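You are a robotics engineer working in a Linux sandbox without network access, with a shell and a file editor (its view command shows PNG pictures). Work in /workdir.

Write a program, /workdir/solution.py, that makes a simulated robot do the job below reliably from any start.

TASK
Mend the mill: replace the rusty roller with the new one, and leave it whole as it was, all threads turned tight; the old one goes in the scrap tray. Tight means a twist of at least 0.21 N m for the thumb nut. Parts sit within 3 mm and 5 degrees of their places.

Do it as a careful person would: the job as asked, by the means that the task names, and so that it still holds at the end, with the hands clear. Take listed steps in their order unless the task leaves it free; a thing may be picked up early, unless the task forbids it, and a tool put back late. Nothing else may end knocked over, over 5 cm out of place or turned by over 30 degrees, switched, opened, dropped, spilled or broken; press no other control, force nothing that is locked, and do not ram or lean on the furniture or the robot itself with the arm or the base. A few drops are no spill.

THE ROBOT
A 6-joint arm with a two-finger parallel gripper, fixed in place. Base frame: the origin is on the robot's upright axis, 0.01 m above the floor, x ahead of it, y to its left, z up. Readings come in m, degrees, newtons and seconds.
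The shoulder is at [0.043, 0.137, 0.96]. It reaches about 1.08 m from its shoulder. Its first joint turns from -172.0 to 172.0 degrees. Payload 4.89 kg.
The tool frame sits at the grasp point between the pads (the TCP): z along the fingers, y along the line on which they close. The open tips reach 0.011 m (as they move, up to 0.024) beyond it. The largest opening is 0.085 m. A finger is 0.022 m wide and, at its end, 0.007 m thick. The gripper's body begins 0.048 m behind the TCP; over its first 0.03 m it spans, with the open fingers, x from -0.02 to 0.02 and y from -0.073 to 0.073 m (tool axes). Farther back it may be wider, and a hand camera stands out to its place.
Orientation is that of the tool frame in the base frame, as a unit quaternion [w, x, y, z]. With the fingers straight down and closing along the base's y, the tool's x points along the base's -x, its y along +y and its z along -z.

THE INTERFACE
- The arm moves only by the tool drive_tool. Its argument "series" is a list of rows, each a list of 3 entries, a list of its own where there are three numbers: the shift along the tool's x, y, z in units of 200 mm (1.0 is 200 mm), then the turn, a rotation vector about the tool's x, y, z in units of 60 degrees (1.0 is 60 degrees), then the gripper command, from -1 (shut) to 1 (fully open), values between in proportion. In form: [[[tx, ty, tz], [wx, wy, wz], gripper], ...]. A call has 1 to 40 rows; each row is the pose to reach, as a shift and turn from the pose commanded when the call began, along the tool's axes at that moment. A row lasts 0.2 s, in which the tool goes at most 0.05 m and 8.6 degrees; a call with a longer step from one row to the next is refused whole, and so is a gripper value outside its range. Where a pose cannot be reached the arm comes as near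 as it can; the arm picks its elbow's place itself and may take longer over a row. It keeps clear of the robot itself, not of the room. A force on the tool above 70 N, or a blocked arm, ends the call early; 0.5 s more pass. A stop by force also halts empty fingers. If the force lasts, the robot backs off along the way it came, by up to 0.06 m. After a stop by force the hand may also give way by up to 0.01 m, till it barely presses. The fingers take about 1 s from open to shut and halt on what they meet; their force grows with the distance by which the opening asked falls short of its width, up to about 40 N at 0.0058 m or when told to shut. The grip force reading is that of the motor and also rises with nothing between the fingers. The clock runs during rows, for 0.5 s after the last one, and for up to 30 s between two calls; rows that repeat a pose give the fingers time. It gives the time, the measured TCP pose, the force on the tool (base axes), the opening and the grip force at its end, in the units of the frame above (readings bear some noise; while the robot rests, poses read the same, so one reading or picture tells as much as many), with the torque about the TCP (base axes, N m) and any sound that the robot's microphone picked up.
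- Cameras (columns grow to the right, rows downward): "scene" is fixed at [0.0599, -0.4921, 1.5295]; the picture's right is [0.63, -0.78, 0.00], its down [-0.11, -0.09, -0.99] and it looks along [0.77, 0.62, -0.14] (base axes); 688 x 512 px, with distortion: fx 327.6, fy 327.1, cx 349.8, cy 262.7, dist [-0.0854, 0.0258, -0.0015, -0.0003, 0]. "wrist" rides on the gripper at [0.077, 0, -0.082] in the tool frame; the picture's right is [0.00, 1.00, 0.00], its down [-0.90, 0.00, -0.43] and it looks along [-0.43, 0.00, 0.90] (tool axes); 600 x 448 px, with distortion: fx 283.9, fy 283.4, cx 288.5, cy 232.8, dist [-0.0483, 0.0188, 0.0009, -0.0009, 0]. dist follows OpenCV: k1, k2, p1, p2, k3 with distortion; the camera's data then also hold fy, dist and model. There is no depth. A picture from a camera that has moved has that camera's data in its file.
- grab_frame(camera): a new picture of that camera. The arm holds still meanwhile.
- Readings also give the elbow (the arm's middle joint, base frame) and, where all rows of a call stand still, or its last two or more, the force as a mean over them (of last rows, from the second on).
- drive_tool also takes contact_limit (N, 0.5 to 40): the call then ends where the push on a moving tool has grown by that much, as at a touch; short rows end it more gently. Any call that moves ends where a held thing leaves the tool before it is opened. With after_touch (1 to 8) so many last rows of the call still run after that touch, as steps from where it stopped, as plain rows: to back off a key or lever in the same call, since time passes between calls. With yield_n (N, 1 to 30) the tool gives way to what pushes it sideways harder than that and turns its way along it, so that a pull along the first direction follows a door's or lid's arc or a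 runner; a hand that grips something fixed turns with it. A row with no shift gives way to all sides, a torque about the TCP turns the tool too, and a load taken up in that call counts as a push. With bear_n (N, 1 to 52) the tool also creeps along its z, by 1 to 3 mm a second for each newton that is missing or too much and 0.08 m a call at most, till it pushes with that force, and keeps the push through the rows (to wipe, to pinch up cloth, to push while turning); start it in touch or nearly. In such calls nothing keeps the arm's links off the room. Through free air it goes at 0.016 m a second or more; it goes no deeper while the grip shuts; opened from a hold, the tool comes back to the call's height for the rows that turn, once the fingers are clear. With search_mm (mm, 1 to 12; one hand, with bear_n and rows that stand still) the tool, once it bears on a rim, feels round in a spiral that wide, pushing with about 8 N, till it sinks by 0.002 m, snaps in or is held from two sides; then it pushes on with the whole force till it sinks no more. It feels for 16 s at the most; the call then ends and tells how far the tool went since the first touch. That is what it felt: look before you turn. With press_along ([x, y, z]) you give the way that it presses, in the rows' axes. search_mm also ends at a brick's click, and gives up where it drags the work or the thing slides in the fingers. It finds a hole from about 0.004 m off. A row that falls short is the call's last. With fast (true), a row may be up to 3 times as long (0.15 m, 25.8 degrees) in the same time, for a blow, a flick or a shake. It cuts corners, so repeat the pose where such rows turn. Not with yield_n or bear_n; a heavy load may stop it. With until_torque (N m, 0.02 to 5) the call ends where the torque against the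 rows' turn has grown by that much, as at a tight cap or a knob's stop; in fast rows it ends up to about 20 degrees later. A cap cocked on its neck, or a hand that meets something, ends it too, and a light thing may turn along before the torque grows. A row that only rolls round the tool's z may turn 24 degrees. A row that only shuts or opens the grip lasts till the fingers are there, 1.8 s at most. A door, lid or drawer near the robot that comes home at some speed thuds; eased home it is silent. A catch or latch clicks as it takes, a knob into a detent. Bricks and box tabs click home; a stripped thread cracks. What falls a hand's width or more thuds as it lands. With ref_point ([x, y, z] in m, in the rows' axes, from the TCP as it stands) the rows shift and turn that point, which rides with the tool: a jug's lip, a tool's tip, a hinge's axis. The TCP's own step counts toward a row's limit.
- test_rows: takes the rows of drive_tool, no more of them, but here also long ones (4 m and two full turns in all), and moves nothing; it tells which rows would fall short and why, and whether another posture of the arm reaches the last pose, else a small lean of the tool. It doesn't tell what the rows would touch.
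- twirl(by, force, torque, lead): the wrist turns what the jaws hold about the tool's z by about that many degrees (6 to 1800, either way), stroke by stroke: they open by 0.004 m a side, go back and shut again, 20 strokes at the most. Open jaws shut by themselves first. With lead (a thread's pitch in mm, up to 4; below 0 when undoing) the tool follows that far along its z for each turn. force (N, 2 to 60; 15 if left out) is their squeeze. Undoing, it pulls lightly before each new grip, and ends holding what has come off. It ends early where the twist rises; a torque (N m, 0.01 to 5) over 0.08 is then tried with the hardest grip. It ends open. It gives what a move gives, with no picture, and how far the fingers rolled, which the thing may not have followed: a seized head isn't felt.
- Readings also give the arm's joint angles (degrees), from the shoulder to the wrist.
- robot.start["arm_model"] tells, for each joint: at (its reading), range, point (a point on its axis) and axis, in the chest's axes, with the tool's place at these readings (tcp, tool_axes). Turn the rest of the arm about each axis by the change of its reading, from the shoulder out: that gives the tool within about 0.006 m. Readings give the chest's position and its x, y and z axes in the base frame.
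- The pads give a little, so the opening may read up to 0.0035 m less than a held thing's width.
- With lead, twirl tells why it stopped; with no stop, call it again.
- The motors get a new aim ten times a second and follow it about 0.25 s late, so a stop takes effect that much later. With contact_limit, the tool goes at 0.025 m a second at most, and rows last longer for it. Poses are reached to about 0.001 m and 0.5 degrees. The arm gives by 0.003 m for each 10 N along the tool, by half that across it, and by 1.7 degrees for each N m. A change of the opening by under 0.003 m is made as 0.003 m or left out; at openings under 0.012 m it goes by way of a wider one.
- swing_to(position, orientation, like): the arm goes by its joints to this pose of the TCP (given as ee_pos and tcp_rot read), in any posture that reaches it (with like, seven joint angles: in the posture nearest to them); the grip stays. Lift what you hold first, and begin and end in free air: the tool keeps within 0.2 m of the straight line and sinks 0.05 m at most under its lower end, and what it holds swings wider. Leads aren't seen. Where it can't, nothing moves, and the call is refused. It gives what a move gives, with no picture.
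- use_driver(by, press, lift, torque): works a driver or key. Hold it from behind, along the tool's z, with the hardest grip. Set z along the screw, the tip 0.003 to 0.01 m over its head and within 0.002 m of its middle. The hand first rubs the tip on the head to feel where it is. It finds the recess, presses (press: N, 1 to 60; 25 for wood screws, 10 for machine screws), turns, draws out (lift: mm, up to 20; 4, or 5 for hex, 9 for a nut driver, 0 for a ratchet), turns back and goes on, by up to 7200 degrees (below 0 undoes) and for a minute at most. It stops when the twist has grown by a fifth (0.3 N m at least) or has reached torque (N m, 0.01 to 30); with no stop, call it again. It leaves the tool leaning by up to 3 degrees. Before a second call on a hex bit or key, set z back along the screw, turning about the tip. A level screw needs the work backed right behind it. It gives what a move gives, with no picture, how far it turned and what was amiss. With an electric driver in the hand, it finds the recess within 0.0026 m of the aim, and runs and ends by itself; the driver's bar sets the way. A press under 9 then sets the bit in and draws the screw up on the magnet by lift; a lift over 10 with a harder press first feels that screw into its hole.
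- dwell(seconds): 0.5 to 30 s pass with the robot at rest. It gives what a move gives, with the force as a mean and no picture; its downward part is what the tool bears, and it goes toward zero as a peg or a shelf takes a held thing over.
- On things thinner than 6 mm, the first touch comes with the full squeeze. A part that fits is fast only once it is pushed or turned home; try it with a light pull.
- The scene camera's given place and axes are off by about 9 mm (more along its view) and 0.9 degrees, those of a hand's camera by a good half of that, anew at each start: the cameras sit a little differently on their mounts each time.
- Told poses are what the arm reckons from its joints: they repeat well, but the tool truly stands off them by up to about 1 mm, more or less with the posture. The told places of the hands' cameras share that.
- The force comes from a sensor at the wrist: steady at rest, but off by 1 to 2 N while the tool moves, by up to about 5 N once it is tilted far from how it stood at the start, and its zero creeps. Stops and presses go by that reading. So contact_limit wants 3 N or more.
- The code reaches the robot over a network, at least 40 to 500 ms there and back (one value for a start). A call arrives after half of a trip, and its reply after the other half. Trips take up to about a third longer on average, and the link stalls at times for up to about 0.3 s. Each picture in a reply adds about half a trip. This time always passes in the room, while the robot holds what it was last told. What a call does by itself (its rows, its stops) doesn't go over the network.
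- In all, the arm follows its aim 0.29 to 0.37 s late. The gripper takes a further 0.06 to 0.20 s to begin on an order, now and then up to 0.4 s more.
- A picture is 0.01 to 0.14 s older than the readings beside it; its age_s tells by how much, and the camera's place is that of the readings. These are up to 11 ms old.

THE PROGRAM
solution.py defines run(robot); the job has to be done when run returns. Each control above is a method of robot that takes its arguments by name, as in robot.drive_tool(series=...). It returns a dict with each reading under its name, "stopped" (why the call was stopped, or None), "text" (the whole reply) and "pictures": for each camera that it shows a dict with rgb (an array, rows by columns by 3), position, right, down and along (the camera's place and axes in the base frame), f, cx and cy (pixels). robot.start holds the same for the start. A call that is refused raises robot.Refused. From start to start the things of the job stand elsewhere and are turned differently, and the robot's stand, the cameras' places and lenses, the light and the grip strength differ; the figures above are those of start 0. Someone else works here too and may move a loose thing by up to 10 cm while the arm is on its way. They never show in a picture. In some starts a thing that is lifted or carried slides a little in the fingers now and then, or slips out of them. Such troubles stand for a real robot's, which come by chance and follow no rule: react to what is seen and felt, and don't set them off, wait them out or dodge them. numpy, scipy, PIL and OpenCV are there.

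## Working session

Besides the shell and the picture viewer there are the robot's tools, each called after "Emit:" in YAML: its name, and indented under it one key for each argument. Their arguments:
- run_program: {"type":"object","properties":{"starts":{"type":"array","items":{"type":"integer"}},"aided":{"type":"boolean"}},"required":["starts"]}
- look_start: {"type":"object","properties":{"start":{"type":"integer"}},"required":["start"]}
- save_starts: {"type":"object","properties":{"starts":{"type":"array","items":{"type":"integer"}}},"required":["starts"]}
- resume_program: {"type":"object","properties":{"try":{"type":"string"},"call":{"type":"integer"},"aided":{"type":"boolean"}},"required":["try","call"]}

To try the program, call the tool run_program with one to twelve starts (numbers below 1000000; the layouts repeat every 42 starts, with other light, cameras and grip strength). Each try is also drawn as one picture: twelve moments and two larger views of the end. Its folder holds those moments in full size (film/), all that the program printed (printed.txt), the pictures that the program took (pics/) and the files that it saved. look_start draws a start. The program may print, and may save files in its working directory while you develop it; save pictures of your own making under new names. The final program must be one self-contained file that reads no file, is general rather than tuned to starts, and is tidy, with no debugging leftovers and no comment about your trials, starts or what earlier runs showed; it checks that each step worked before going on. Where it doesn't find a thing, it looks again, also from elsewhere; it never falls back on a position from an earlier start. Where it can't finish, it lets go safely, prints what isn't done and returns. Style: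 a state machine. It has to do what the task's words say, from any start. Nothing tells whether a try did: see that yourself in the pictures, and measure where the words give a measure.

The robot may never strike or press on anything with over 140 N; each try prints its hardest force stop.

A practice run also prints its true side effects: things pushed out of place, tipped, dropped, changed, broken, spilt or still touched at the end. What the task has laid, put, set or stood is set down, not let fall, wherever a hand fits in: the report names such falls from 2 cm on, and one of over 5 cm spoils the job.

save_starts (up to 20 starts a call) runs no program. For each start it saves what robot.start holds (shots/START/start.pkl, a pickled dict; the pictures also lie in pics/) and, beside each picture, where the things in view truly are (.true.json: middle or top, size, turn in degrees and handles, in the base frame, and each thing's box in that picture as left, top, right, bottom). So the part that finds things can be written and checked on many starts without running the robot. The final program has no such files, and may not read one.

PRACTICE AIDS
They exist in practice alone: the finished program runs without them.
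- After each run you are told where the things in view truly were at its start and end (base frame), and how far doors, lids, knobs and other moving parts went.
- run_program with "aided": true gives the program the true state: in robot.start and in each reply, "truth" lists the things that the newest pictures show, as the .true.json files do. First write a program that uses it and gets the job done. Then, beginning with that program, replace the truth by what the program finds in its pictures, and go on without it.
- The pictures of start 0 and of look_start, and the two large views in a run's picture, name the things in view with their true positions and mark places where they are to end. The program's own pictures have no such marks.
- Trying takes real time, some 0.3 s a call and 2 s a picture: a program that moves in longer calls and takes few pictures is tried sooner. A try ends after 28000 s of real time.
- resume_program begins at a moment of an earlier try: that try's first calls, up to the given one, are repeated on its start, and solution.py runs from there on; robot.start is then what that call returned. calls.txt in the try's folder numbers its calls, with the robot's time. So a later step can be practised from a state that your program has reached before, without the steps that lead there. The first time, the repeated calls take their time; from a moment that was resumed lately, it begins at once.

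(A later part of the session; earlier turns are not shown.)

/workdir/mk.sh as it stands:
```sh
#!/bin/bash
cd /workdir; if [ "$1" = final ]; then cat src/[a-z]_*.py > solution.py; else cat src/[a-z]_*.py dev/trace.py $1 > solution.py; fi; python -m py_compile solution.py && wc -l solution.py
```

Emit:
run_program:
  starts: [263,264,265,266,267,268,269,271,272,273,274,275]

```text
start 263: the program ran to its end; ended at 2383 s after 938 calls; force stops 0; side effects: none; picture: runs/046_start263/film.png
truly, at the start (base frame, m): drive roller middle [0.654, 0.603, 0.839], turned -30.0 degrees; roller middle [0.606, 0.603, 0.828], turned -45.0 degrees; roller middle [0.832, 0.524, 0.813], turned 123.0 degrees; bridge plate middle [0.642, 0.591, 0.881], turned -45.0 degrees; bronze bush middle [0.654, 0.603, 0.886], turned -45.0 degrees; bronze bush middle [0.606, 0.603, 0.886], turned -45.0 degrees; bronze bush middle [0.654, 0.555, 0.886], turned -45.0 degrees; mill crank middle [0.634, 0.567, 0.934], turned -120.0 degrees; thumb nut middle [0.58, 0.653, 0.894], turned -45.0 degrees; thumb nut middle [0.704, 0.528, 0.894], turned -45.0 degrees; rusty roller middle [0.654, 0.555, 0.828], turned -45.0 degrees; scrap tray top [0.882, 0.313, 0.75], turned -44.0 degrees
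truly, at the end (base frame, m): drive roller middle [0.654, 0.602, 0.839], turned -30.0 degrees; roller middle [0.606, 0.603, 0.828], turned -45.0 degrees; roller middle [0.654, 0.554, 0.828], turned -165.0 degrees; bridge plate middle [0.642, 0.591, 0.881], turned -45.0 degrees; bronze bush middle [0.654, 0.602, 0.886], turned -45.0 degrees; bronze bush middle [0.606, 0.603, 0.886], turned -45.0 degrees; bronze bush middle [0.654, 0.554, 0.886], turned -45.0 degrees; mill crank middle [0.634, 0.566, 0.934], turned -120.0 degrees; thumb nut middle [0.58, 0.653, 0.894], turned 113.0 degrees; thumb nut middle [0.704, 0.528, 0.894], turned -33.0 degrees; rusty roller middle [0.877, 0.319, 0.774], turned 151.0 degrees; scrap tray top [0.882, 0.313, 0.75], turned -44.0 degrees
Trouble in "undo the right nut": it slipped out of the fingers
Trouble in "fit the new roller": it slipped out of the fingers
Trouble in "put on the crank": it slipped out of the fingers

start 264: the program ran to its end; ended at 1743 s after 628 calls; force stops 0; side effects: none; picture: runs/046_start264/film.png
truly, at the start (base frame, m): drive roller middle [0.5, 0.559, 0.827], turned -26.0 degrees; roller middle [0.452, 0.556, 0.816], turned -41.0 degrees; roller middle [0.577, 0.402, 0.801], turned 38.0 degrees; bridge plate middle [0.489, 0.546, 0.869], turned -41.0 degrees; bronze bush middle [0.452, 0.556, 0.874], turned -41.0 degrees; bronze bush middle [0.503, 0.511, 0.874], turned -41.0 degrees; mill crank middle [0.482, 0.523, 0.922], turned -116.0 degrees; thumb nut middle [0.423, 0.605, 0.882], turned -41.0 degrees; thumb nut middle [0.555, 0.488, 0.882], turned -41.0 degrees; rusty roller middle [0.503, 0.511, 0.816], turned -41.0 degrees; scrap tray top [0.764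, 0.347, 0.738], turned -26.0 degrees
truly, at the end (base frame, m): drive roller middle [0.5, 0.559, 0.827], turned -26.0 degrees; roller middle [0.452, 0.556, 0.816], turned -41.0 degrees; roller middle [0.503, 0.511, 0.816], turned 110.0 degrees; bridge plate middle [0.489, 0.546, 0.869], turned -42.0 degrees; bronze bush middle [0.453, 0.556, 0.874], turned -42.0 degrees; bronze bush middle [0.504, 0.511, 0.874], turned -42.0 degrees; mill crank middle [0.482, 0.523, 0.922], turned -116.0 degrees; thumb nut middle [0.423, 0.605, 0.882], turned 127.0 degrees; thumb nut middle [0.555, 0.488, 0.882], turned 34.0 degrees; rusty roller middle [0.763, 0.348, 0.762], turned 152.0 degrees; scrap tray top [0.764, 0.347, 0.738], turned -26.0 degrees

start 265: the program ran to its end; ended at 1635 s after 609 calls; force stops 0; side effects: none; picture: runs/046_start265/film.png
truly, at the start (base frame, m): roller middle [0.105, 0.829, 0.817], turned 3.0 degrees; roller middle [0.149, 0.703, 0.802], turned -65.0 degrees; bridge plate middle [0.138, 0.848, 0.869], turned 3.0 degrees; bronze bush middle [0.137, 0.865, 0.874], turned 3.0 degrees; bronze bush middle [0.105, 0.829, 0.874], turned 3.0 degrees; bronze bush middle [0.173, 0.833, 0.874], turned 3.0 degrees; mill crank middle [0.15, 0.826, 0.923], turned -72.0 degrees; thumb nut middle [0.05, 0.843, 0.882], turned 3.0 degrees; thumb nut middle [0.226, 0.853, 0.882], turned 3.0 degrees; rusty roller middle [0.173, 0.833, 0.817], turned 3.0 degrees; scrap tray top [0.446, 0.907, 0.738], turned 26.0 degrees
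truly, at the end (base frame, m): drive roller middle [0.137, 0.865, 0.828], turned 18.0 degrees; roller middle [0.105, 0.829, 0.817], turned 3.0 degrees; roller middle [0.173, 0.834, 0.817], turned 65.0 degrees; bridge plate middle [0.138, 0.848, 0.869], turned 3.0 degrees; bronze bush middle [0.105, 0.829, 0.874], turned 3.0 degrees; bronze bush middle [0.173, 0.833, 0.874], turned 3.0 degrees; mill crank middle [0.149, 0.826, 0.923], turned -72.0 degrees; thumb nut middle [0.05, 0.843, 0.882], turned 37.0 degrees; thumb nut middle [0.226, 0.853, 0.882], turned -160.0 degrees; rusty roller middle [0.44, 0.907, 0.762], turned -154.0 degrees; scrap tray top [0.446, 0.907, 0.738], turned 26.0 degrees

start 266: the program ran to its end; ended at 1512 s after 630 calls; force stops 0; side effects: none; picture: runs/046_start266/film.png
truly, at the start (base frame, m): drive roller middle [0.553, 0.589, 0.843], turned -23.0 degrees; roller middle [0.505, 0.584, 0.832], turned -38.0 degrees; roller middle [0.672, 0.466, 0.817], turned 47.0 degrees; bridge plate middle [0.542, 0.576, 0.885], turned -38.0 degrees; bronze bush middle [0.553, 0.589, 0.89], turned -38.0 degrees; bronze bush middle [0.505, 0.584, 0.89], turned -38.0 degrees; bronze bush middle [0.558, 0.542, 0.89], turned -38.0 degrees; mill crank middle [0.537, 0.552, 0.938], turned -113.0 degrees; thumb nut middle [0.473, 0.631, 0.898], turned -38.0 degrees; thumb nut middle [0.611, 0.522, 0.898], turned -38.0 degrees; rusty roller middle [0.558, 0.542, 0.832], turned -38.0 degrees; scrap tray top [0.824, 0.363, 0.754], turned -30.0 degrees
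truly, at the end (base frame, m): drive roller middle [0.553, 0.59, 0.843], turned -23.0 degrees; roller middle [0.505, 0.584, 0.832], turned -38.0 degrees; roller middle [0.672, 0.466, 0.817], turned 47.0 degrees; bridge plate middle [0.341, 0.773, 0.756], turned 52.0 degrees; bronze bush middle [0.328, 0.784, 0.761], turned 52.0 degrees; bronze bush middle [0.334, 0.736, 0.761], turned 52.0 degrees; bronze bush middle [0.376, 0.79, 0.761], turned 52.0 degrees; mill crank middle [0.624, 0.677, 0.78], turned 157.0 degrees; thumb nut middle [0.444, 0.742, 0.757], turned 112.0 degrees; thumb nut middle [0.738, 0.535, 0.757], turned 102.0 degrees; rusty roller middle [0.689, 0.6, 0.817], turned -2.0 degrees; scrap tray top [0.824, 0.363, 0.754], turned -30.0 degrees
Trouble in "draw the rusty roller": there is no free place for the rusty roller
Trouble in "scrap the rusty roller": there is no free place for the rusty roller
Trouble in "scrap the rusty roller": there is no free place for the rusty roller
Trouble in "scrap the rusty roller": there is no free place for the rusty roller
Trouble in "scrap the rusty roller": there is no free place for the rusty roller
Trouble in "scrap the rusty roller": there is no free place for the rusty roller
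Trouble in "scrap the rusty roller": there is no free place for the rusty roller
Trouble in "scrap the rusty roller": there is no free place for the rusty roller
Trouble in "scrap the rusty roller": there is no free place for the rusty roller
Not done: scrap the rusty roller; gather the parts; fit the new roller; put on the bridge; tighten the left nut; tighten the right nut; seat the bushes; put on the crank; check the tray; withdraw

start 267: the program ran to its end; ended at 2669 s after 1107 calls; force stops 2, the hardest at 70 N; side effects: none; picture: runs/046_start267/film.png
truly, at the start (base frame, m): drive roller middle [0.577, 0.601, 0.827], turned -25.0 degrees; roller middle [0.529, 0.597, 0.817], turned -40.0 degrees; roller middle [0.615, 0.388, 0.802], turned 164.0 degrees; bridge plate middle [0.566, 0.588, 0.869], turned -40.0 degrees; bronze bush middle [0.577, 0.601, 0.874], turned -40.0 degrees; bronze bush middle [0.529, 0.597, 0.874], turned -40.0 degrees; bronze bush middle [0.581, 0.553, 0.874], turned -40.0 degrees; mill crank middle [0.559, 0.564, 0.923], turned -115.0 degrees; thumb nut middle [0.498, 0.645, 0.882], turned -40.0 degrees; thumb nut middle [0.633, 0.532, 0.882], turned -40.0 degrees; rusty roller middle [0.581, 0.553, 0.817], turned -40.0 degrees; scrap tray top [0.876, 0.314, 0.738], turned -11.0 degrees
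truly, at the end (base frame, m): drive roller middle [0.577, 0.601, 0.827], turned -25.0 degrees; roller middle [0.529, 0.597, 0.817], turned -40.0 degrees; roller middle [0.581, 0.553, 0.817], turned -126.0 degrees; bridge plate middle [0.566, 0.588, 0.869], turned -40.0 degrees; bronze bush middle [0.577, 0.601, 0.874], turned -40.0 degrees; bronze bush middle [0.529, 0.597, 0.874], turned -40.0 degrees; bronze bush middle [0.581, 0.553, 0.874], turned -40.0 degrees; mill crank middle [0.56, 0.564, 0.923], turned -115.0 degrees; thumb nut middle [0.498, 0.645, 0.882], turned 119.0 degrees; thumb nut middle [0.633, 0.532, 0.882], turned -24.0 degrees; rusty roller middle [0.876, 0.317, 0.763], turned 176.0 degrees; scrap tray top [0.876, 0.314, 0.738], turned -11.0 degrees
Trouble in "scrap the rusty roller": it slipped out of the fingers
Trouble in "scrap the rusty roller": the hand has no room at the rusty roller
Trouble in "scrap the rusty roller": the hand has no room at the rusty roller
Trouble in "scrap the rusty roller": the hand has no room at the rusty roller
Trouble in "scrap the rusty roller": the hand has no room at the rusty roller
Trouble in "put on the bridge": it slipped out of the fingers

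start 268: the program ran to its end; ended at 1743 s after 615 calls; force stops 0; side effects: none; picture: runs/046_start268/film.png
truly, at the start (base frame, m): drive roller middle [0.18, 0.783, 0.843], turned 11.0 degrees; roller middle [0.144, 0.751, 0.833], turned -4.0 degrees; roller middle [0.362, 0.808, 0.818], turned 176.0 degrees; bridge plate middle [0.179, 0.766, 0.885], turned -4.0 degrees; bronze bush middle [0.18, 0.783, 0.89], turned -4.0 degrees; bronze bush middle [0.144, 0.751, 0.89], turned -4.0 degrees; bronze bush middle [0.212, 0.747, 0.89], turned -4.0 degrees; mill crank middle [0.188, 0.743, 0.938], turned -79.0 degrees; thumb nut middle [0.091, 0.772, 0.898], turned -4.0 degrees; thumb nut middle [0.267, 0.76, 0.898], turned -4.0 degrees; rusty roller middle [0.212, 0.747, 0.833], turned -4.0 degrees; scrap tray top [0.545, 0.785, 0.754], turned 23.0 degrees
truly, at the end (base frame, m): drive roller middle [0.18, 0.783, 0.843], turned 11.0 degrees; roller middle [0.144, 0.751, 0.833], turned -4.0 degrees; roller middle [0.212, 0.747, 0.833], turned -95.0 degrees; bridge plate middle [0.179, 0.766, 0.885], turned -4.0 degrees; bronze bush middle [0.18, 0.783, 0.89], turned -4.0 degrees; bronze bush middle [0.144, 0.751, 0.89], turned -4.0 degrees; bronze bush middle [0.212, 0.747, 0.89], turned -4.0 degrees; mill crank middle [0.188, 0.743, 0.938], turned -79.0 degrees; thumb nut middle [0.091, 0.772, 0.898], turned 169.0 degrees; thumb nut middle [0.267, 0.76, 0.898], turned -81.0 degrees; rusty roller middle [0.55, 0.792, 0.778], turned -155.0 degrees; scrap tray top [0.545, 0.785, 0.754], turned 23.0 degrees

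start 269: the program ran to its end; ended at 1712 s after 594 calls; force stops 0; side effects: none; picture: runs/046_start269/film.png
truly, at the start (base frame, m): drive roller middle [0.561, 0.518, 0.835], turned -30.0 degrees; roller middle [0.513, 0.518, 0.824], turned -45.0 degrees; roller middle [0.59, 0.35, 0.809], turned 52.0 degrees; bridge plate middle [0.549, 0.506, 0.877], turned -45.0 degrees; bronze bush middle [0.561, 0.518, 0.882], turned -45.0 degrees; bronze bush middle [0.513, 0.518, 0.882], turned -45.0 degrees; bronze bush middle [0.561, 0.47, 0.882], turned -45.0 degrees; mill crank middle [0.541, 0.483, 0.93], turned -120.0 degrees; thumb nut middle [0.486, 0.568, 0.89], turned -45.0 degrees; thumb nut middle [0.612, 0.444, 0.89], turned -45.0 degrees; rusty roller middle [0.561, 0.47, 0.824], turned -45.0 degrees; scrap tray top [0.873, 0.248, 0.746], turned -72.0 degrees
truly, at the end (base frame, m): drive roller middle [0.561, 0.518, 0.835], turned -30.0 degrees; roller middle [0.513, 0.518, 0.824], turned -45.0 degrees; roller middle [0.561, 0.47, 0.824], turned 104.0 degrees; bridge plate middle [0.549, 0.506, 0.877], turned -44.0 degrees; bronze bush middle [0.561, 0.518, 0.882], turned -44.0 degrees; bronze bush middle [0.513, 0.518, 0.882], turned -44.0 degrees; bronze bush middle [0.561, 0.47, 0.882], turned -44.0 degrees; mill crank middle [0.541, 0.483, 0.93], turned -120.0 degrees; thumb nut middle [0.486, 0.568, 0.89], turned 123.0 degrees; thumb nut middle [0.612, 0.444, 0.89], turned 27.0 degrees; rusty roller middle [0.876, 0.246, 0.77], turned 110.0 degrees; scrap tray top [0.873, 0.248, 0.746], turned -72.0 degrees

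start 271: the program ran to its end; ended at 1711 s after 618 calls; force stops 0; side effects: none; picture: runs/046_start271/film.png
truly, at the start (base frame, m): drive roller middle [0.115, 0.859, 0.828], turned 20.0 degrees; roller middle [0.084, 0.822, 0.818], turned 5.0 degrees; roller middle [0.289, 0.788, 0.803], turned 160.0 degrees; bridge plate middle [0.117, 0.842, 0.87], turned 5.0 degrees; bronze bush middle [0.115, 0.859, 0.875], turned 5.0 degrees; bronze bush middle [0.084, 0.822, 0.875], turned 5.0 degrees; mill crank middle [0.129, 0.821, 0.924], turned -70.0 degrees; thumb nut middle [0.029, 0.834, 0.883], turned 5.0 degrees; rusty roller middle [0.152, 0.828, 0.818], turned 5.0 degrees; scrap tray top [0.526, 0.849, 0.739], turned 22.0 degrees
truly, at the end (base frame, m): drive roller middle [0.115, 0.859, 0.828], turned 20.0 degrees; roller middle [0.084, 0.822, 0.818], turned 5.0 degrees; roller middle [0.152, 0.828, 0.818], turned -85.0 degrees; bridge plate middle [0.116, 0.842, 0.87], turned 5.0 degrees; bronze bush middle [0.115, 0.859, 0.875], turned 5.0 degrees; bronze bush middle [0.084, 0.822, 0.875], turned 5.0 degrees; bronze bush middle [0.152, 0.828, 0.875], turned 5.0 degrees; mill crank middle [0.129, 0.821, 0.924], turned -70.0 degrees; thumb nut middle [0.029, 0.834, 0.883], turned 48.0 degrees; thumb nut middle [0.204, 0.85, 0.883], turned 17.0 degrees; rusty roller middle [0.521, 0.848, 0.763], turned -163.0 degrees; scrap tray top [0.526, 0.849, 0.739], turned 22.0 degrees

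start 272: the program ran to its end; ended at 1854 s after 581 calls; force stops 0; side effects: none; picture: runs/046_start272/film.png
truly, at the start (base frame, m): drive roller middle [0.152, 0.794, 0.841], turned 18.0 degrees; roller middle [0.12, 0.759, 0.83], turned 3.0 degrees; roller middle [0.187, 0.676, 0.815], turned 13.0 degrees; bridge plate middle [0.153, 0.777, 0.882], turned 3.0 degrees; bronze bush middle [0.152, 0.794, 0.887], turned 3.0 degrees; bronze bush middle [0.12, 0.759, 0.887], turned 3.0 degrees; bronze bush middle [0.188, 0.762, 0.887], turned 3.0 degrees; mill crank middle [0.165, 0.755, 0.936], turned -72.0 degrees; thumb nut middle [0.065, 0.773, 0.895], turned 3.0 degrees; thumb nut middle [0.241, 0.782, 0.895], turned 3.0 degrees; rusty roller middle [0.188, 0.762, 0.83], turned 3.0 degrees; scrap tray top [0.517, 0.844, 0.751], turned 3.0 degrees
truly, at the end (base frame, m): drive roller middle [0.152, 0.794, 0.841], turned 18.0 degrees; roller middle [0.12, 0.759, 0.83], turned 3.0 degrees; roller middle [0.188, 0.762, 0.83], turned 123.0 degrees; bridge plate middle [0.153, 0.777, 0.882], turned 3.0 degrees; bronze bush middle [0.152, 0.795, 0.887], turned 3.0 degrees; bronze bush middle [0.12, 0.758, 0.887], turned 3.0 degrees; bronze bush middle [0.188, 0.762, 0.887], turned 3.0 degrees; mill crank middle [0.165, 0.756, 0.936], turned -72.0 degrees; thumb nut middle [0.065, 0.773, 0.895], turned 123.0 degrees; thumb nut middle [0.241, 0.782, 0.895], turned -163.0 degrees; rusty roller middle [0.508, 0.847, 0.776], turned -174.0 degrees; scrap tray top [0.517, 0.844, 0.751], turned 3.0 degrees

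start 273: the program ran to its end; ended at 1843 s after 627 calls; force stops 0; side effects: none; picture: runs/046_start273/film.png
truly, at the start (base frame, m): drive roller middle [0.665, 0.578, 0.837], turned -28.0 degrees; roller middle [0.617, 0.576, 0.827], turned -43.0 degrees; roller middle [0.529, 0.541, 0.812], turned 88.0 degrees; bridge plate middle [0.654, 0.566, 0.879], turned -43.0 degrees; bronze bush middle [0.665, 0.578, 0.884], turned -43.0 degrees; bronze bush middle [0.617, 0.576, 0.884], turned -43.0 degrees; bronze bush middle [0.667, 0.53, 0.884], turned -43.0 degrees; mill crank middle [0.646, 0.542, 0.933], turned -118.0 degrees; thumb nut middle [0.589, 0.626, 0.892], turned -43.0 degrees; thumb nut middle [0.718, 0.506, 0.892], turned -43.0 degrees; rusty roller middle [0.667, 0.53, 0.827], turned -43.0 degrees; scrap tray top [0.7, 0.357, 0.748], turned 48.0 degrees
truly, at the end (base frame, m): drive roller middle [0.665, 0.578, 0.837], turned -28.0 degrees; roller middle [0.617, 0.576, 0.827], turned -43.0 degrees; roller middle [0.667, 0.53, 0.827], turned 166.0 degrees; bridge plate middle [0.653, 0.566, 0.879], turned -43.0 degrees; bronze bush middle [0.665, 0.578, 0.884], turned -43.0 degrees; bronze bush middle [0.617, 0.576, 0.884], turned -43.0 degrees; bronze bush middle [0.667, 0.53, 0.884], turned -43.0 degrees; mill crank middle [0.646, 0.542, 0.933], turned -118.0 degrees; thumb nut middle [0.589, 0.626, 0.892], turned 133.0 degrees; thumb nut middle [0.718, 0.506, 0.892], turned 76.0 degrees; rusty roller middle [0.7, 0.357, 0.772], turned 52.0 degrees; scrap tray top [0.7, 0.357, 0.748], turned 48.0 degrees; scrap tray middle [0.7, 0.357, 0.759], turned 48.0 degrees
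Trouble in "fit the new roller": it slipped out of the fingers

start 274: the program ran to its end; ended at 1979 s after 769 calls; force stops 0; side effects: none; picture: runs/046_start274/film.png
truly, at the start (base frame, m): drive roller middle [0.088, 0.884, 0.839], turned 20.0 degrees; roller middle [0.057, 0.847, 0.828], turned 5.0 degrees; roller middle [0.226, 0.847, 0.792], turned 46.0 degrees; bridge plate middle [0.09, 0.867, 0.881], turned 5.0 degrees; bronze bush middle [0.088, 0.884, 0.886], turned 5.0 degrees; bronze bush middle [0.057, 0.847, 0.886], turned 5.0 degrees; bronze bush middle [0.125, 0.853, 0.886], turned 5.0 degrees; mill crank middle [0.102, 0.846, 0.934], turned -70.0 degrees; thumb nut middle [0.002, 0.86, 0.894], turned 5.0 degrees; thumb nut middle [0.177, 0.875, 0.894], turned 5.0 degrees; rusty roller middle [0.125, 0.853, 0.828], turned 5.0 degrees; scrap tray top [0.481, 0.892, 0.75], turned 14.0 degrees
truly, at the end (base frame, m): drive roller middle [0.088, 0.884, 0.839], turned 20.0 degrees; roller middle [0.057, 0.848, 0.828], turned 5.0 degrees; roller middle [0.125, 0.854, 0.828], turned -24.0 degrees; bridge plate middle [0.09, 0.868, 0.881], turned 5.0 degrees; bronze bush middle [0.057, 0.848, 0.886], turned 5.0 degrees; bronze bush middle [0.125, 0.854, 0.886], turned 6.0 degrees; mill crank middle [0.102, 0.846, 0.934], turned -70.0 degrees; thumb nut middle [0.002, 0.86, 0.894], turned 71.0 degrees; thumb nut middle [0.177, 0.875, 0.894], turned 50.0 degrees; rusty roller middle [0.478, 0.894, 0.774], turned -162.0 degrees; scrap tray top [0.481, 0.892, 0.75], turned 14.0 degrees
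Trouble in "take off the bridge": it slipped out of the fingers
Trouble in "put on the crank": it slipped out of the fingers

start 275: the program ran to its end; ended at 1644 s after 573 calls; force stops 0; side effects: none; picture: runs/046_start275/film.png
truly, at the start (base frame, m): drive roller middle [0.237, 0.702, 0.842], turned 10.0 degrees; roller middle [0.2, 0.671, 0.831], turned -5.0 degrees; roller middle [0.382, 0.573, 0.816], turned -100.0 degrees; bridge plate middle [0.236, 0.685, 0.884], turned -5.0 degrees; bronze bush middle [0.237, 0.702, 0.889], turned -5.0 degrees; bronze bush middle [0.2, 0.671, 0.889], turned -5.0 degrees; bronze bush middle [0.268, 0.664, 0.889], turned -5.0 degrees; mill crank middle [0.244, 0.661, 0.937], turned -80.0 degrees; thumb nut middle [0.148, 0.693, 0.897], turned -5.0 degrees; thumb nut middle [0.323, 0.676, 0.897], turned -5.0 degrees; rusty roller middle [0.268, 0.664, 0.831], turned -5.0 degrees; scrap tray top [0.589, 0.673, 0.753], turned 34.0 degrees
truly, at the end (base frame, m): drive roller middle [0.237, 0.702, 0.842], turned 10.0 degrees; roller middle [0.2, 0.671, 0.831], turned -5.0 degrees; roller middle [0.268, 0.665, 0.831], turned -5.0 degrees; bridge plate middle [0.236, 0.685, 0.884], turned -5.0 degrees; bronze bush middle [0.2, 0.671, 0.889], turned -5.0 degrees; bronze bush middle [0.268, 0.665, 0.889], turned -5.0 degrees; mill crank middle [0.244, 0.661, 0.937], turned -80.0 degrees; thumb nut middle [0.148, 0.693, 0.897], turned 61.0 degrees; thumb nut middle [0.323, 0.676, 0.897], turned -174.0 degrees; rusty roller middle [0.589, 0.672, 0.777], turned 28.0 degrees; scrap tray top [0.589, 0.673, 0.753], turned 34.0 degrees
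```

```bash
cd /workdir; ls runs/046_start266 runs/046_start266/pics | head -30; ls runs/046_start266/pics | wc -l; sed -n 1,3p runs/046_start266/calls.txt | cut -c1-200; cat dev/trace.py; cat rs
```

```text
runs/046_start266:
calls.txt
film
film.png
pics
printed.txt
solution.py

runs/046_start266/pics:
000_scene.json
000_scene.png
000_wrist.json
000_wrist.png
005_wrist.json
005_wrist.png
007_wrist.json
007_wrist.png
010_wrist.json
010_wrist.png
013_wrist.json
013_wrist.png
015_wrist.json
015_wrist.png
018_wrist.json
018_wrist.png
020_wrist.json
020_wrist.png
023_wrist.json
023_wrist.png
025_wrist.json
262
1 1.9 s drive_tool
2 4.2 s drive_tool
3 6.8 s drive_tool


# ======== development tracing (not part of the final program)
import pickle, time, functools, traceback
np.set_printoptions(suppress=True, linewidth=200, precision=1)
T = dict(job=None, calls=0, pics=0, clock=0, depth=0); LOGF = open('log.txt', 'w')
def L(*a):
    print('%4d %4.0fs p%-3d' % (T['calls'], T['clock'], T['pics']), ' ' * T['depth'], *a, file=LOGF, flush=True)
def ms(p):
    b = T['job'] and T['job'].bench; q = b.mill.inv() @ p if b else p
    return '%s y%.1f t%.1f' % (q.p, q.yaw, min(q.tilt, 180 - q.tilt) if q.tilt > 110 else q.tilt)
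def fmt(v):
    if isinstance(v, Pose): return ms(v)
    if isinstance(v, Grip): return 'grip(h%.0f l%.0f o%d)' % (bearing(-v.pose.R[:, 0]), -np.degrees(np.arcsin(v.pose.R[2, 0])), v.opening)
    if isinstance(v, (float, np.floating)): return '%.2f' % v
    if isinstance(v, tuple): return '(' + ' '.join(fmt(x) for x in v) + ')'
    if isinstance(v, list): return '[%d]' % len(v)
    if isinstance(v, (str, int, bool, np.bool_, type(None))) or (isinstance(v, np.ndarray) and v.size < 9): return str(v)
    return '.'
def trace(cls, name, head=False, extra=None):
    f = getattr(cls, name) if cls else globals()[name]
    @functools.wraps(f)
    def g(*a, **k):
        t = time.process_time(); args = ' '.join(fmt(x) for x in a[1:])
        if head: L('>', name, args); T['depth'] += 1
        try: r = f(*a, **k)
        except Exception as e:
            L('!', name, repr(e)); raise
        finally:
            if head: T['depth'] -= 1
        t = time.process_time() - t
        if not head or r is not None: L(name, '' if head else args, '->', fmt(r), extra(a[0]) if extra else '', '(%.0fs cpu)' % t if t > 2 else '')
        return r
    setattr(cls, name, g) if cls else globals().__setitem__(name, g)
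def armstate(a): return '@%s F%s w%.1f %s' % (ms(a.pose), a.force, a.width, ' '.join(l[:70] for l in a.text.split('\n') if l.startswith(('stopped', 'sound', 'out of'))))
for n in ('insert', 'recover'):
    if hasattr(Job, n): trace(Worker if hasattr(Worker, n) else Job, n, True)
for n in ('unmoved', 'all_as_known', 'choose'): trace(Worker, n)
for n in ('sits', 'spots_for', 'scrapped'):
    if hasattr(Job, n): trace(Job, n)
_tw = Arm.twirl
def tw_(self, *a, **k):
    n = T['calls']; r = _tw(self, *a, **k); L('twirl', a, T['calls'] - n, armstate(self)); return r
Arm.twirl = tw_
_feel = Arm.feel
def feel_(self, goal, *a, **k):
    r = _feel(self, goal, *a, **k)
    if r: L('touch', ms(self.pose), 'short %.1f' % norm(self.pose.p - goal.p), 'F', self.force)
    return r
Arm.feel = feel_
def staged(name, f):
    def g(job):
        L('==', name)
        try: return f(job)
        except Exception as e: L('!!', repr(e)); raise
    return g
for n in STATES: STATES[n] = (staged(n, STATES[n][0]),) + STATES[n][1:]
trace(Bench, 'find'); trace(None, 'calibrate'); trace(None, 'spot_mill')
_merit = Bench.merit
def merit_(self, name, views, pose):
    r = _merit(self, name, views, pose); who = traceback.extract_stack(limit=3)
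    if not any(w.name in ('find', 'sight_hold') for w in who): L('merit', name, len(views), ms(pose), '%.2f' % r)
    return r
Bench.merit = merit_
_sight = Worker.sight_hold
def sight_(self, view, hold, play):
    r = _sight(self, view, hold, play); pt = hold.inv()(Z * 12)
    L('sight', self.held, play, 'shift', r[0](pt) - hold(pt), 'turn', rotvec(r[0].R @ hold.R.T), 'merit %.2f w%.1f' % (r[1], self.arm.width)); return r
Worker.sight_hold = sight_
_see = Worker.see
def see_(self):
    v = _see(self); T['pics'] += 1; pk = lambda p: p and (p.p, p.R); b = self.bench
    pickle.dump(dict(pic=v.picture, tool=pk(self.arm.pose), width=self.arm.width, held=self.held, hold=pk(self.hold), mount=self.mount, gains=self.gains,
                     mill=b and pk(b.mill), poses=b and {n: pk(p) for n, p in b.poses.items()}, seated=b and b.seated, top=b and np.packbits(b.top), clutter=b and np.uint8(b.clutter / 2)), open('v%03d.pkl' % T['pics'], 'wb'))
    return v
Worker.see = see_
_init = Job.__init__
def init_(self, robot): T['job'] = self; self.bench = None; _init(self, robot)
Job.__init__ = init_
class Spy:
    def __init__(s, r): s.r = r; s.start = r.start; s.Refused = r.Refused
    def __getattr__(s, n):
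        def f(**k):
            rep = getattr(s.r, n)(**k); T['calls'] += 1; T['clock'] = rep.get('clock', T['clock'])
            odd = [l[:90] for l in rep['text'].split('\n') if l.startswith(('sound', 'heard', 'out of', 'the tool went')) or (l.startswith('stopped') and n == 'drive_tool' and 'contact_limit' not in k)]
            if odd: L('**', odd)
            return rep
        return f
_run = run
def run(robot):
    try: _run(Spy(robot))
    except Exception: L(traceback.format_exc()); print('EXC', traceback.format_exc()[-200:])
    import resource; L('end cpu %.0f mem %.0f' % (time.process_time(), resource.getrusage(0).ru_maxrss / 1000))
_route = Worker.travel
def route_(self, goal):
    if self.held:
        r = self.route_to(goal)
        if r and norm((r[0].p - r[-1].p)[:2]) > 5: L('route', self.held, ' '.join(str(self.bench.mill.inv()((p @ self.hold).p).round().astype(int)) for p in r))
    _route(self, goal)
Worker.travel = route_
#!/bin/bash
# rs RUN VIEW FIRST LAST: build a resume program, print the call number of that view
cd /workdir; python - "$@" <<'P'
import sys, pickle, zlib, base64, re
run, k, first, last = sys.argv[1:5]; d = pickle.load(open('runs/%s/v%03d.pkl' % (run, int(k)), 'rb')); d.pop('pic')
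open('/tmp/state.py', 'w').write('\nSTATE = %r\nFIRST, LAST = %r, %r\n' % (base64.b64encode(zlib.compress(pickle.dumps(d))), first, last))
print('held', d['held'], 'calls', sorted({int(l.split()[0]) for l in open('runs/%s/log.txt' % run) if re.match(r' *\d+ +\d+s p%s ' % k, l)}))
P
./mk.sh "/tmp/state.py dev/res.py"
```

View /workdir/runs/046_start266/film.png

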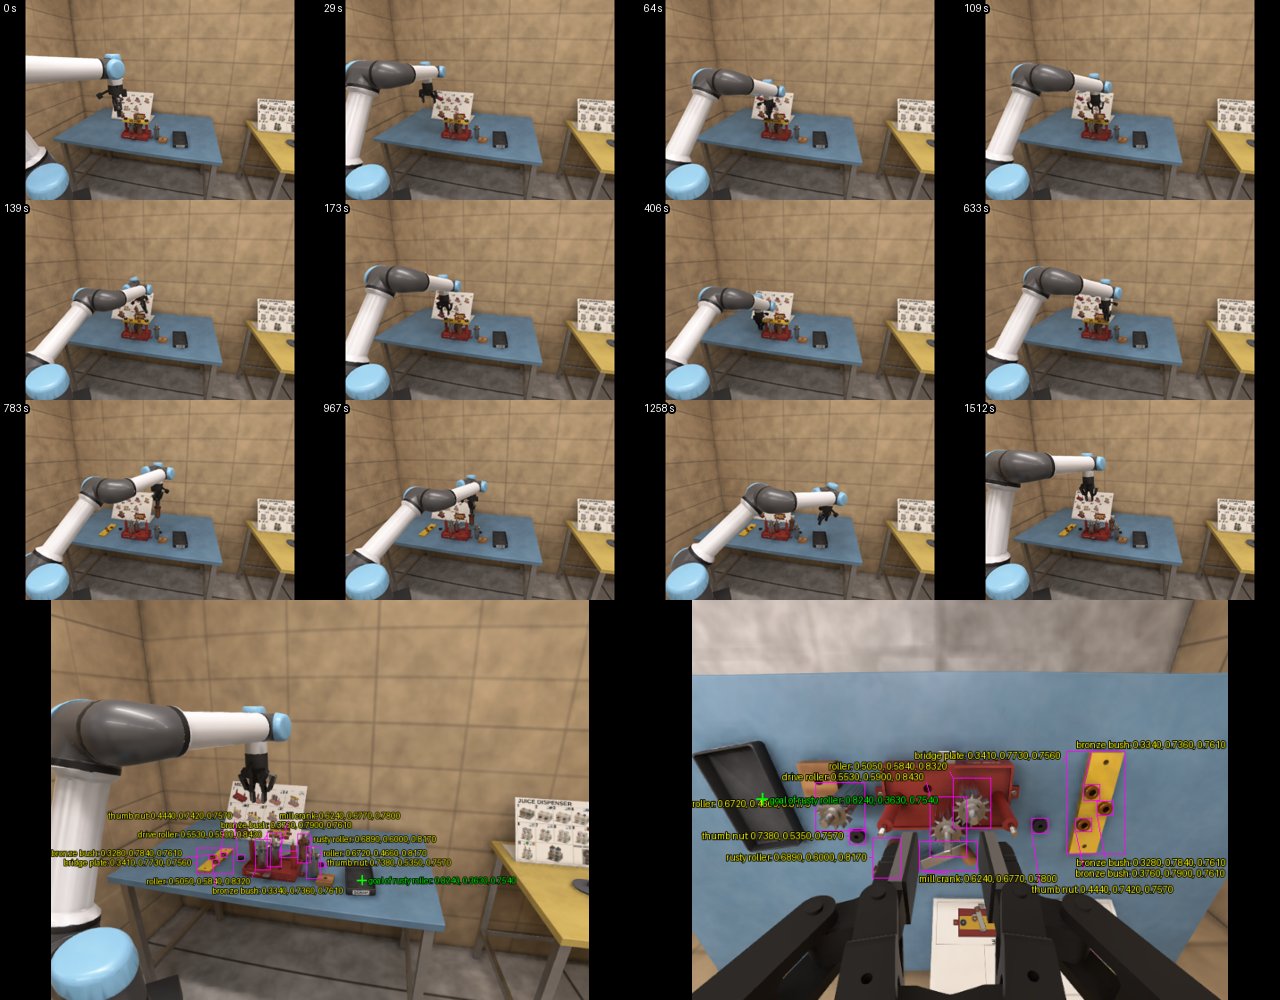

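```bash
cd /workdir && cp solution.py /tmp/final_046.py && cp -r src /tmp/src_046 && ./mk.sh && cat dev/lib.py
```

```text
2176 solution.py
import pickle, glob, json, sys, time
exec(''.join(open(f).read() for f in sorted(glob.glob('/workdir/src/[a-z]_*.py'))))
np.set_printoptions(suppress=True, linewidth=200, precision=2)
def load_views(path):
    return [View(p, [(hand_shape(w), Pose(tp, tR))], np.zeros(7)) for p, tp, tR, w in pickle.load(open(path, 'rb'))]
MILL1 = Pose([80.7,723.0,877.5], rot(Z*2.62)); MOUNT1 = np.array([0.2,-4.2,-6.9,0.23,0.03,0.59,0])
def load_shot(path, width=85):
    p = pickle.load(open(path, 'rb'))
    v = View(p, [(hand_shape(p.get('width', width)), Pose(np.array(p['tool'][0])*1000, p['tool'][1]))], MOUNT1); v.truth = p.get('truth'); return v
def overlay(v, things, scale=2, hand=False, crop=None):
    im = cv2.resize(v.picture['rgb'][:, :, ::-1].copy(), None, fx=scale, fy=scale, interpolation=cv2.INTER_CUBIC)
    for k, (s, p) in enumerate(things):
        e = v.edges_of(s, p); e = e[v.shows(p(e[:, :3]), [t for j, t in enumerate(things) if j != k])]
        for x, y in (v.project(p(e[:, :3])) + 0.5) * scale - 0.5: cv2.circle(im, (int(round(x*8)), int(round(y*8))), 6, (0, 255, 0), -1, cv2.LINE_AA, 3)
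    if hand:
        for x, y in (v.project(v.riders[0][1](v.riders[0][0].edges[:, :3])) + 0.5) * scale - 0.5: cv2.circle(im, (int(round(x*8)), int(round(y*8))), 6, (255, 0, 255), -1, cv2.LINE_AA, 3)
    if crop is not None:
        c = v.project(np.array(crop[0])[None])[0] * scale; r = int(crop[1] * scale)
        im = cv2.getRectSubPix(im, (2*r, 2*r), (float(c[0]), float(c[1])))
    return im
def sheet(ims, cols, out='/tmp/o.png'):
    h = max(i.shape[0] for i in ims); w = max(i.shape[1] for i in ims); rows = -(-len(ims) // cols)
    M = np.zeros((rows*h, cols*w, 3), np.uint8)
    for k, i in enumerate(ims): M[k//cols*h:k//cols*h+i.shape[0], k%cols*w:k%cols*w+i.shape[1]] = i if i.ndim == 3 else i[..., None]
    cv2.imwrite(out, M)
def truth_of(start):
    out = []
    for f in glob.glob('/workdir/shots/%d/pics/*.true.json' % start):
        j = json.load(open(f)); out += j if isinstance(j, list) else j.get('things', j)
    return out
import os
def survey(start, run='017'):
    vs = load_views('/workdir/runs/%s_start%d/views.pkl' % (run, start))[-9:]
    c = '/workdir/runs/%s_start%d/cal.pkl' % (run, start)
    if not os.path.exists(c):
        m, mill = spot_mill(vs[:2]); mill = max((mill, mill.spun(180)), key=lambda q: q.R[:, 1] @ q.p)
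        mill, mount, ok = calibrate(vs, mill, np.zeros(7), 30); pickle.dump((mill.p, mill.R, mount), open(c, 'wb'))
    p, R, mount = pickle.load(open(c, 'rb'))
    for v in vs: v.remount(mount)
    return vs, Pose(p, R)
STARTS = (10,24,26,40,41,4,8,35,27)
def load(run, k):
    d = pickle.load(open(glob.glob('/workdir/runs/%s/v%03d.pkl' % (run, k))[0], 'rb')); tool = Pose(*d['tool'])
    v = View(d['pic'], [(hand_shape(d['width']), tool)], d['mount'], d['gains']); v.tool = tool; v.d = d
    v.held = d['held']; v.hold = d['hold'] and Pose(*d['hold'])
    if d['mill']:
        b = v.bench = Bench(Pose(*d['mill'])); b.poses = {n: Pose(*p) for n, p in d['poses'].items()}; b.seated = d['seated']
        b.top = np.unpackbits(d['top'])[:b.top.size].reshape(b.top.shape) > 0; b.clutter = np.float32(d['clutter']) * 2; b.lost.clear(); b.inland = depth_inside(b.top)
    return v
class FakeRobot:
    def __init__(s, start): s.start = pickle.load(open('/workdir/shots/%d/start.pkl' % start, 'rb'))
def job_at(run, k):
    v = load(run, k); j = Job(FakeRobot(1)); j.bench = v.bench; j.arm.pose = j.arm.aim = v.tool; j.arm.width = v.d['width']; j.held, j.hold, j.mount, j.gains = v.held, v.hold, v.d['mount'], v.d['gains']; return j, v
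```

Emit:
run_program:
  starts: [266,267]

```text
start 266: the program ran to its end; ended at 1497 s after 631 calls; force stops 0; side effects: none; picture: runs/047_start266/film.png
truly, at the start (base frame, m): drive roller middle [0.553, 0.589, 0.843], turned -23.0 degrees; roller middle [0.505, 0.584, 0.832], turned -38.0 degrees; roller middle [0.672, 0.466, 0.817], turned 47.0 degrees; bridge plate middle [0.542, 0.576, 0.885], turned -38.0 degrees; bronze bush middle [0.553, 0.589, 0.89], turned -38.0 degrees; bronze bush middle [0.505, 0.584, 0.89], turned -38.0 degrees; bronze bush middle [0.558, 0.542, 0.89], turned -38.0 degrees; mill crank middle [0.537, 0.552, 0.938], turned -113.0 degrees; thumb nut middle [0.473, 0.631, 0.898], turned -38.0 degrees; thumb nut middle [0.611, 0.522, 0.898], turned -38.0 degrees; rusty roller middle [0.558, 0.542, 0.832], turned -38.0 degrees; scrap tray top [0.824, 0.363, 0.754], turned -30.0 degrees
truly, at the end (base frame, m): drive roller middle [0.553, 0.59, 0.843], turned -23.0 degrees; roller middle [0.505, 0.584, 0.832], turned -38.0 degrees; roller middle [0.672, 0.466, 0.817], turned 47.0 degrees; bridge plate middle [0.341, 0.773, 0.756], turned 52.0 degrees; bronze bush middle [0.327, 0.784, 0.761], turned 52.0 degrees; bronze bush middle [0.333, 0.736, 0.761], turned 52.0 degrees; bronze bush middle [0.375, 0.79, 0.761], turned 52.0 degrees; mill crank middle [0.624, 0.677, 0.78], turned 157.0 degrees; thumb nut middle [0.443, 0.743, 0.757], turned 57.0 degrees; thumb nut middle [0.738, 0.535, 0.757], turned 98.0 degrees; rusty roller middle [0.689, 0.601, 0.817], turned 0.0 degrees; scrap tray top [0.824, 0.363, 0.754], turned -30.0 degrees
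Trouble in "draw the rusty roller": there is no free place for the rusty roller
Trouble in "scrap the rusty roller": there is no free place for the rusty roller
Trouble in "scrap the rusty roller": there is no free place for the rusty roller
Trouble in "scrap the rusty roller": there is no free place for the rusty roller
Trouble in "scrap the rusty roller": there is no free place for the rusty roller
Trouble in "scrap the rusty roller": there is no free place for the rusty roller
Trouble in "scrap the rusty roller": there is no free place for the rusty roller
Trouble in "scrap the rusty roller": there is no free place for the rusty roller
Trouble in "scrap the rusty roller": there is no free place for the rusty roller
Not done: scrap the rusty roller; gather the parts; fit the new roller; put on the bridge; tighten the left nut; tighten the right nut; seat the bushes; put on the crank; check the tray; withdraw

start 267: the program ran to its end; ended at 1728 s after 604 calls; force stops 0; side effects: none; picture: runs/047_start267/film.png
truly, at the start (base frame, m): drive roller middle [0.577, 0.601, 0.827], turned -25.0 degrees; roller middle [0.529, 0.597, 0.817], turned -40.0 degrees; roller middle [0.615, 0.388, 0.802], turned 164.0 degrees; bridge plate middle [0.566, 0.588, 0.869], turned -40.0 degrees; bronze bush middle [0.577, 0.601, 0.874], turned -40.0 degrees; bronze bush middle [0.529, 0.597, 0.874], turned -40.0 degrees; bronze bush middle [0.581, 0.553, 0.874], turned -40.0 degrees; mill crank middle [0.559, 0.564, 0.923], turned -115.0 degrees; thumb nut middle [0.498, 0.645, 0.882], turned -40.0 degrees; thumb nut middle [0.633, 0.532, 0.882], turned -40.0 degrees; rusty roller middle [0.581, 0.553, 0.817], turned -40.0 degrees; scrap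 tray top [0.876, 0.314, 0.738], turned -11.0 degrees
truly, at the end (base frame, m): drive roller middle [0.576, 0.601, 0.827], turned -25.0 degrees; roller middle [0.529, 0.597, 0.817], turned -40.0 degrees; roller middle [0.581, 0.553, 0.817], turned -124.0 degrees; bridge plate middle [0.565, 0.588, 0.869], turned -40.0 degrees; bronze bush middle [0.576, 0.601, 0.874], turned -40.0 degrees; bronze bush middle [0.528, 0.597, 0.874], turned -40.0 degrees; bronze bush middle [0.58, 0.553, 0.874], turned -40.0 degrees; mill crank middle [0.559, 0.564, 0.923], turned -115.0 degrees; thumb nut middle [0.498, 0.645, 0.882], turned 134.0 degrees; thumb nut middle [0.633, 0.532, 0.882], turned 35.0 degrees; rusty roller middle [0.896, 0.318, 0.762], turned 168.0 degrees; scrap tray top [0.876, 0.314, 0.738], turned -11.0 degrees
```

```bash
cd /workdir && W=150 ./lg '047_start266' | awk '/== clear the tray/{f=1} f' | grep -v 'sight ' | head -90; W=150 ./lg '047_start266' 'find |calibrate' | head
```

```text
178 p28 == clear the tray
178 p28 == draw the rusty roller
178 p28 choose rusty roller [34. -17. -120.3] y0.0 t0.0 . None -> grip(h120 l-0 o30) 
195 p29 choose rusty roller [100. 110. -135.3] y38.3 t0.0 . . -> None 
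195 p29 spots_for rusty roller . . -> [0] 
195 p29 !! Trouble('there is no free place for the rusty roller')
195 p29 > recover .
197 p30 route rusty roller [50 -37 -63] [50 -37 -63] [50 -37 21] [130 -52 21] [168 50 21] [97 90 21] [100 110 -63] [100 110 -63]
204 p32 all_as_known . [688.5 600.1 817.3] -> True 
213 p33 touch [100.3 110.5 2.4] y-21.5 t0.5 short 11.0 F [0.1 0.4 -3.9]
216 p33 == draw the rusty roller
216 p33 choose rusty roller [100.8 109.7 -132.3] y38.3 t0.4 . . -> grip(h121 l55 o60) 
216 p33 == scrap the rusty roller
223 p35 merit tray 2 [352.7 7.1 -135.3] y-171.3 t0.0 0.90
229 p37 merit rusty roller 2 [99.8 109.4 -135.3] y39.7 t0.0 1.47
229 p37 scrapped -> False 
229 p37 choose rusty roller [99.8 109.4 -135.3] y39.7 t0.0 . . -> None 
235 p39 merit rusty roller 2 [99.7 109.5 -135.3] y39.3 t0.0 1.39
235 p39 choose rusty roller [99.7 109.5 -135.3] y39.3 t0.0 . None -> grip(h-0 l-0 o30) 
240 p40 merit rusty roller 1 [100.2 110. -135.3] y38.8 t0.0 1.62
240 p40 unmoved rusty roller . -> True 
254 p41 choose rusty roller [100. 110. -135.3] y38.3 t0.0 . . -> None 
254 p41 spots_for rusty roller . . -> [0] 
254 p41 !! Trouble('there is no free place for the rusty roller')
254 p41 > recover .
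260 p44 all_as_known . [688.5 600.1 817.3] -> True 
269 p45 touch [100.4 110.2 2.7] y-142.1 t0.5 short 8.0 F [0. 0.4 -4.1]
272 p45 == scrap the rusty roller
279 p47 merit tray 2 [353.7 6.4 -135.3] y-171.3 t0.0 0.96
285 p49 merit rusty roller 2 [100.5 111. -135.3] y38.8 t0.0 1.45
285 p49 scrapped -> False 
285 p49 choose rusty roller [100.5 111. -135.3] y38.8 t0.0 . . -> None 
291 p51 merit rusty roller 2 [100.8 111.2 -135.3] y38.1 t0.0 1.42
291 p51 choose rusty roller [100.8 111.2 -135.3] y38.1 t0.0 . None -> grip(h-0 l-0 o30) 
296 p52 merit rusty roller 1 [101.5 111.3 -135.3] y37.5 t0.0 1.47
296 p52 unmoved rusty roller . -> True 
306 p53 choose rusty roller [100. 110. -135.3] y38.3 t0.0 . . -> None 
306 p53 spots_for rusty roller . . -> [0] 
306 p53 !! Trouble('there is no free place for the rusty roller')
306 p53 > recover .
312 p56 all_as_known . [688.5 600.1 817.3] -> True 
321 p57 touch [99.6 109.8 2.6] y-141.8 t0.5 short 8.1 F [0.5 -0.2 -4.]
324 p57 == scrap the rusty roller
331 p59 merit tray 2 [353.8 6.2 -135.3] y-171.3 t0.0 0.92
337 p61 merit rusty roller 2 [99.6 109.5 -135.3] y38.6 t0.0 1.42
337 p61 scrapped -> False 
337 p61 choose rusty roller [99.6 109.5 -135.3] y38.6 t0.0 . . -> None 
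343 p63 merit rusty roller 2 [99.7 109.5 -135.3] y38.4 t0.0 1.42
343 p63 choose rusty roller [99.7 109.5 -135.3] y38.4 t0.0 . None -> grip(h-0 l-0 o30) 
348 p64 merit rusty roller 1 [100.2 110.2 -135.3] y37.4 t0.0 1.56
348 p64 unmoved rusty roller . -> True 
355 p65 choose rusty roller [100. 110. -135.3] y38.3 t0.0 . . -> None 
355 p65 spots_for rusty roller . . -> [0] 
355 p65 !! Trouble('there is no free place for the rusty roller')
355 p65 > recover .
361 p68 all_as_known . [688.5 600.1 817.3] -> True 
367 p69 touch [100.7 110.8 2.1] y-141.7 t0.3 short 8.0 F [0.3 0.2 -3.9]
370 p69 == scrap the rusty roller
377 p71 merit tray 2 [353.8 6.2 -135.3] y-171.4 t0.0 0.92
383 p73 merit rusty roller 2 [100.4 110.8 -135.3] y38.5 t0.0 1.43
383 p73 scrapped -> False 
383 p73 choose rusty roller [100.4 110.8 -135.3] y38.5 t0.0 . . -> None 
389 p75 merit rusty roller 2 [100.5 110.9 -135.3] y37.4 t0.0 1.46
389 p75 choose rusty roller [100.5 110.9 -135.3] y37.4 t0.0 . None -> grip(h-0 l-0 o30) 
394 p76 merit rusty roller 1 [101. 111.2 -135.3] y37.9 t0.0 1.56
394 p76 unmoved rusty roller . -> True 
408 p77 choose rusty roller [100. 110. -135.3] y38.3 t0.0 . . -> None 
408 p77 spots_for rusty roller . . -> [0] 
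408 p77 !! Trouble('there is no free place for the rusty roller')
408 p77 > recover .
414 p80 all_as_known . [688.5 600.1 817.3] -> True 
420 p81 touch [99.8 109.6 1.6] y-141.8 t0.3 short 7.9 F [0.3 -0.1 -3.9]
423 p81 == scrap the rusty roller
430 p83 merit tray 2 [353.4 6.4 -135.3] y-171.5 t0.0 0.95
436 p85 merit rusty roller 2 [100.1 110.3 -135.3] y39.6 t0.0 1.50
436 p85 scrapped -> False 
436 p85 choose rusty roller [100.1 110.3 -135.3] y39.6 t0.0 . . -> None 
442 p87 merit rusty roller 2 [99.9 110.4 -135.3] y39.6 t0.0 1.44
442 p87 choose rusty roller [99.9 110.4 -135.3] y39.6 t0.0 . None -> grip(h-0 l-0 o30) 
446 p88 merit rusty roller 1 [100.4 110.9 -135.3] y38.4 t0.0 1.51
446 p88 unmoved rusty roller . -> True 
459 p89 choose rusty roller [100. 110. -135.3] y38.3 t0.0 . . -> None 
459 p89 spots_for rusty roller . . -> [0] 
459 p89 !! Trouble('there is no free place for the rusty roller')
459 p89 > recover .
465 p92 all_as_known . [688.5 600.1 817.3] -> True 
474 p93 touch [99.9 109.8 2.7] y-141.5 t0.4 short 8.2 F [0.5 0. -3.5]
477 p93 == scrap the rusty roller
485 p95 merit tray 2 [353.8 6.1 -135.3] y-171.3 t0.0 0.94
492 p97 merit rusty roller 2 [100. 109.9 -135.3] y38.1 t0.0 1.40
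# 047_start266
0 p0 == find the mill
8 p3 calibrate [538.9 567. 885.8] y-37.8 t0.0 [0. 0. 0. 0. 0. 0. 0.] 30 -> ([541.8 575.8 879.8] y-38.2 t0.0 [-0.1 4.2 2.6 0.4 0.5 0.3 0.4] 0.78) 
22 p10 calibrate [538.9 567. 885.8] y-37.8 t0.0 [0. 0. 0. 0. 0. 0. 0.] 30 -> ([541.9 575.9 885.2] y-38.3 t0.0 [0.5 4.4 -1. 0.1 0.4 0.4 0.4] 0.78) 
37 p12 calibrate [0. 0. -0.6] y0.0 t0.0 [0.5 4.4 -1. 0.1 0.4 0.4 0.4] 0.01 -> ([0. -0.1 -0.6] y-0.0 t0.0 [0.2 3.6 -0.2 0. 0.4 0.5 0.4] 0.77) 
37 p12 == find the loose things
37 p12 find tray [11] -> ([352.9 5.7 -135.3] y-171.6 t0.0 1.13) (10s cpu)
37 p12 find stand [11] -> ([224.8 -30.6 -135.3] y89.9 t0.0 0.99) 
37 p12 find new roller [11] -> ([170. -5.8 -135.3] y55.5 t0.0 1.04) 
```

```bash
cd /workdir && nproc; free -g | head -2; cat dev/t10.py; cat dev/ed.py; df -h /workdir | tail -1; W=150 ./lg '047_start267' '!|\*\*' | head; awk 'NR>1' runs/046_start267/calls.txt | grep -v -E 'drive_tool$|grab_frame|twirl' | head
```

```text
2
               total        used        free      shared  buff/cache   available
Mem:               3           0           3           0           0           3
# room of the nominal grips in every layout that has a traced run
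exec(open('/workdir/dev/lib.py').read())
import re, multiprocessing as mp
runs={}
for d in sorted(glob.glob('/workdir/runs/0[234]*_start*')):
    s=int(d.split('start')[1])
    if os.path.exists(d+'/log.txt'):
        m=re.search(r' p(\d+) +== clear the tray',open(d+'/log.txt').read())
        if m and os.path.exists(d+'/v%03d.pkl'%int(m[1])) and 'DROP' not in open(d+'/log.txt').read()[:m.start()]: runs[s%42]=(os.path.basename(d),int(m[1]))
def f(a):
    l,(run,k)=a
    try:
        j,v=job_at(run,k); b=j.bench
        if j.held: b.poses[j.held]=resting(SHAPES[j.held],(v.tool@j.hold).R,vec(*(v.tool@j.hold)(SHAPES[j.held].middle)[:2],b.floor)); j.held=None
        def r(n,p,gs,pl=None):
            g=j.choose(n,p,gs,pl); return g and round(float(j.best_place(n,g.pose.inv(),g.opening,[p])[0]))
        N='new roller'; R='rusty roller'; p=b.poses[N]
        out=[r(R,b.poses[R],journal_grips), len(j.spots_for(R,body_grips,j.tray_places))//18]
        del b.poses[R]
        out+=[round(p.tilt), r(N,p,journal_grips,j.mill_places(N)) if p.tilt<20 else ('body',r(N,p,body_grips))]
        return '%d:%s'%(l,out)
    except Exception as e: return '%d:%r'%(l,e)
print(len(runs), set(range(42))-set(runs))
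with mp.Pool(4) as P: print(' '.join(P.map(f,sorted(runs.items()))).replace(', ',','))
def sub(f, a, b):
    f = '/workdir/src/' + f if '/' not in f else f
    s = open(f).read(); assert s.count(a) == 1, (f, s.count(a), a); open(f, 'w').write(s.replace(a, b))
def between(f, a, b, new):
    f = '/workdir/src/' + f if '/' not in f else f
    s = open(f).read(); i = s.index(a); j = s.index(b, i + 1) if b else len(s); open(f, 'w').write(s[:i] + new + s[j:])
/dev/vda        252G   21G   61G  26% /
# 047_start267
```

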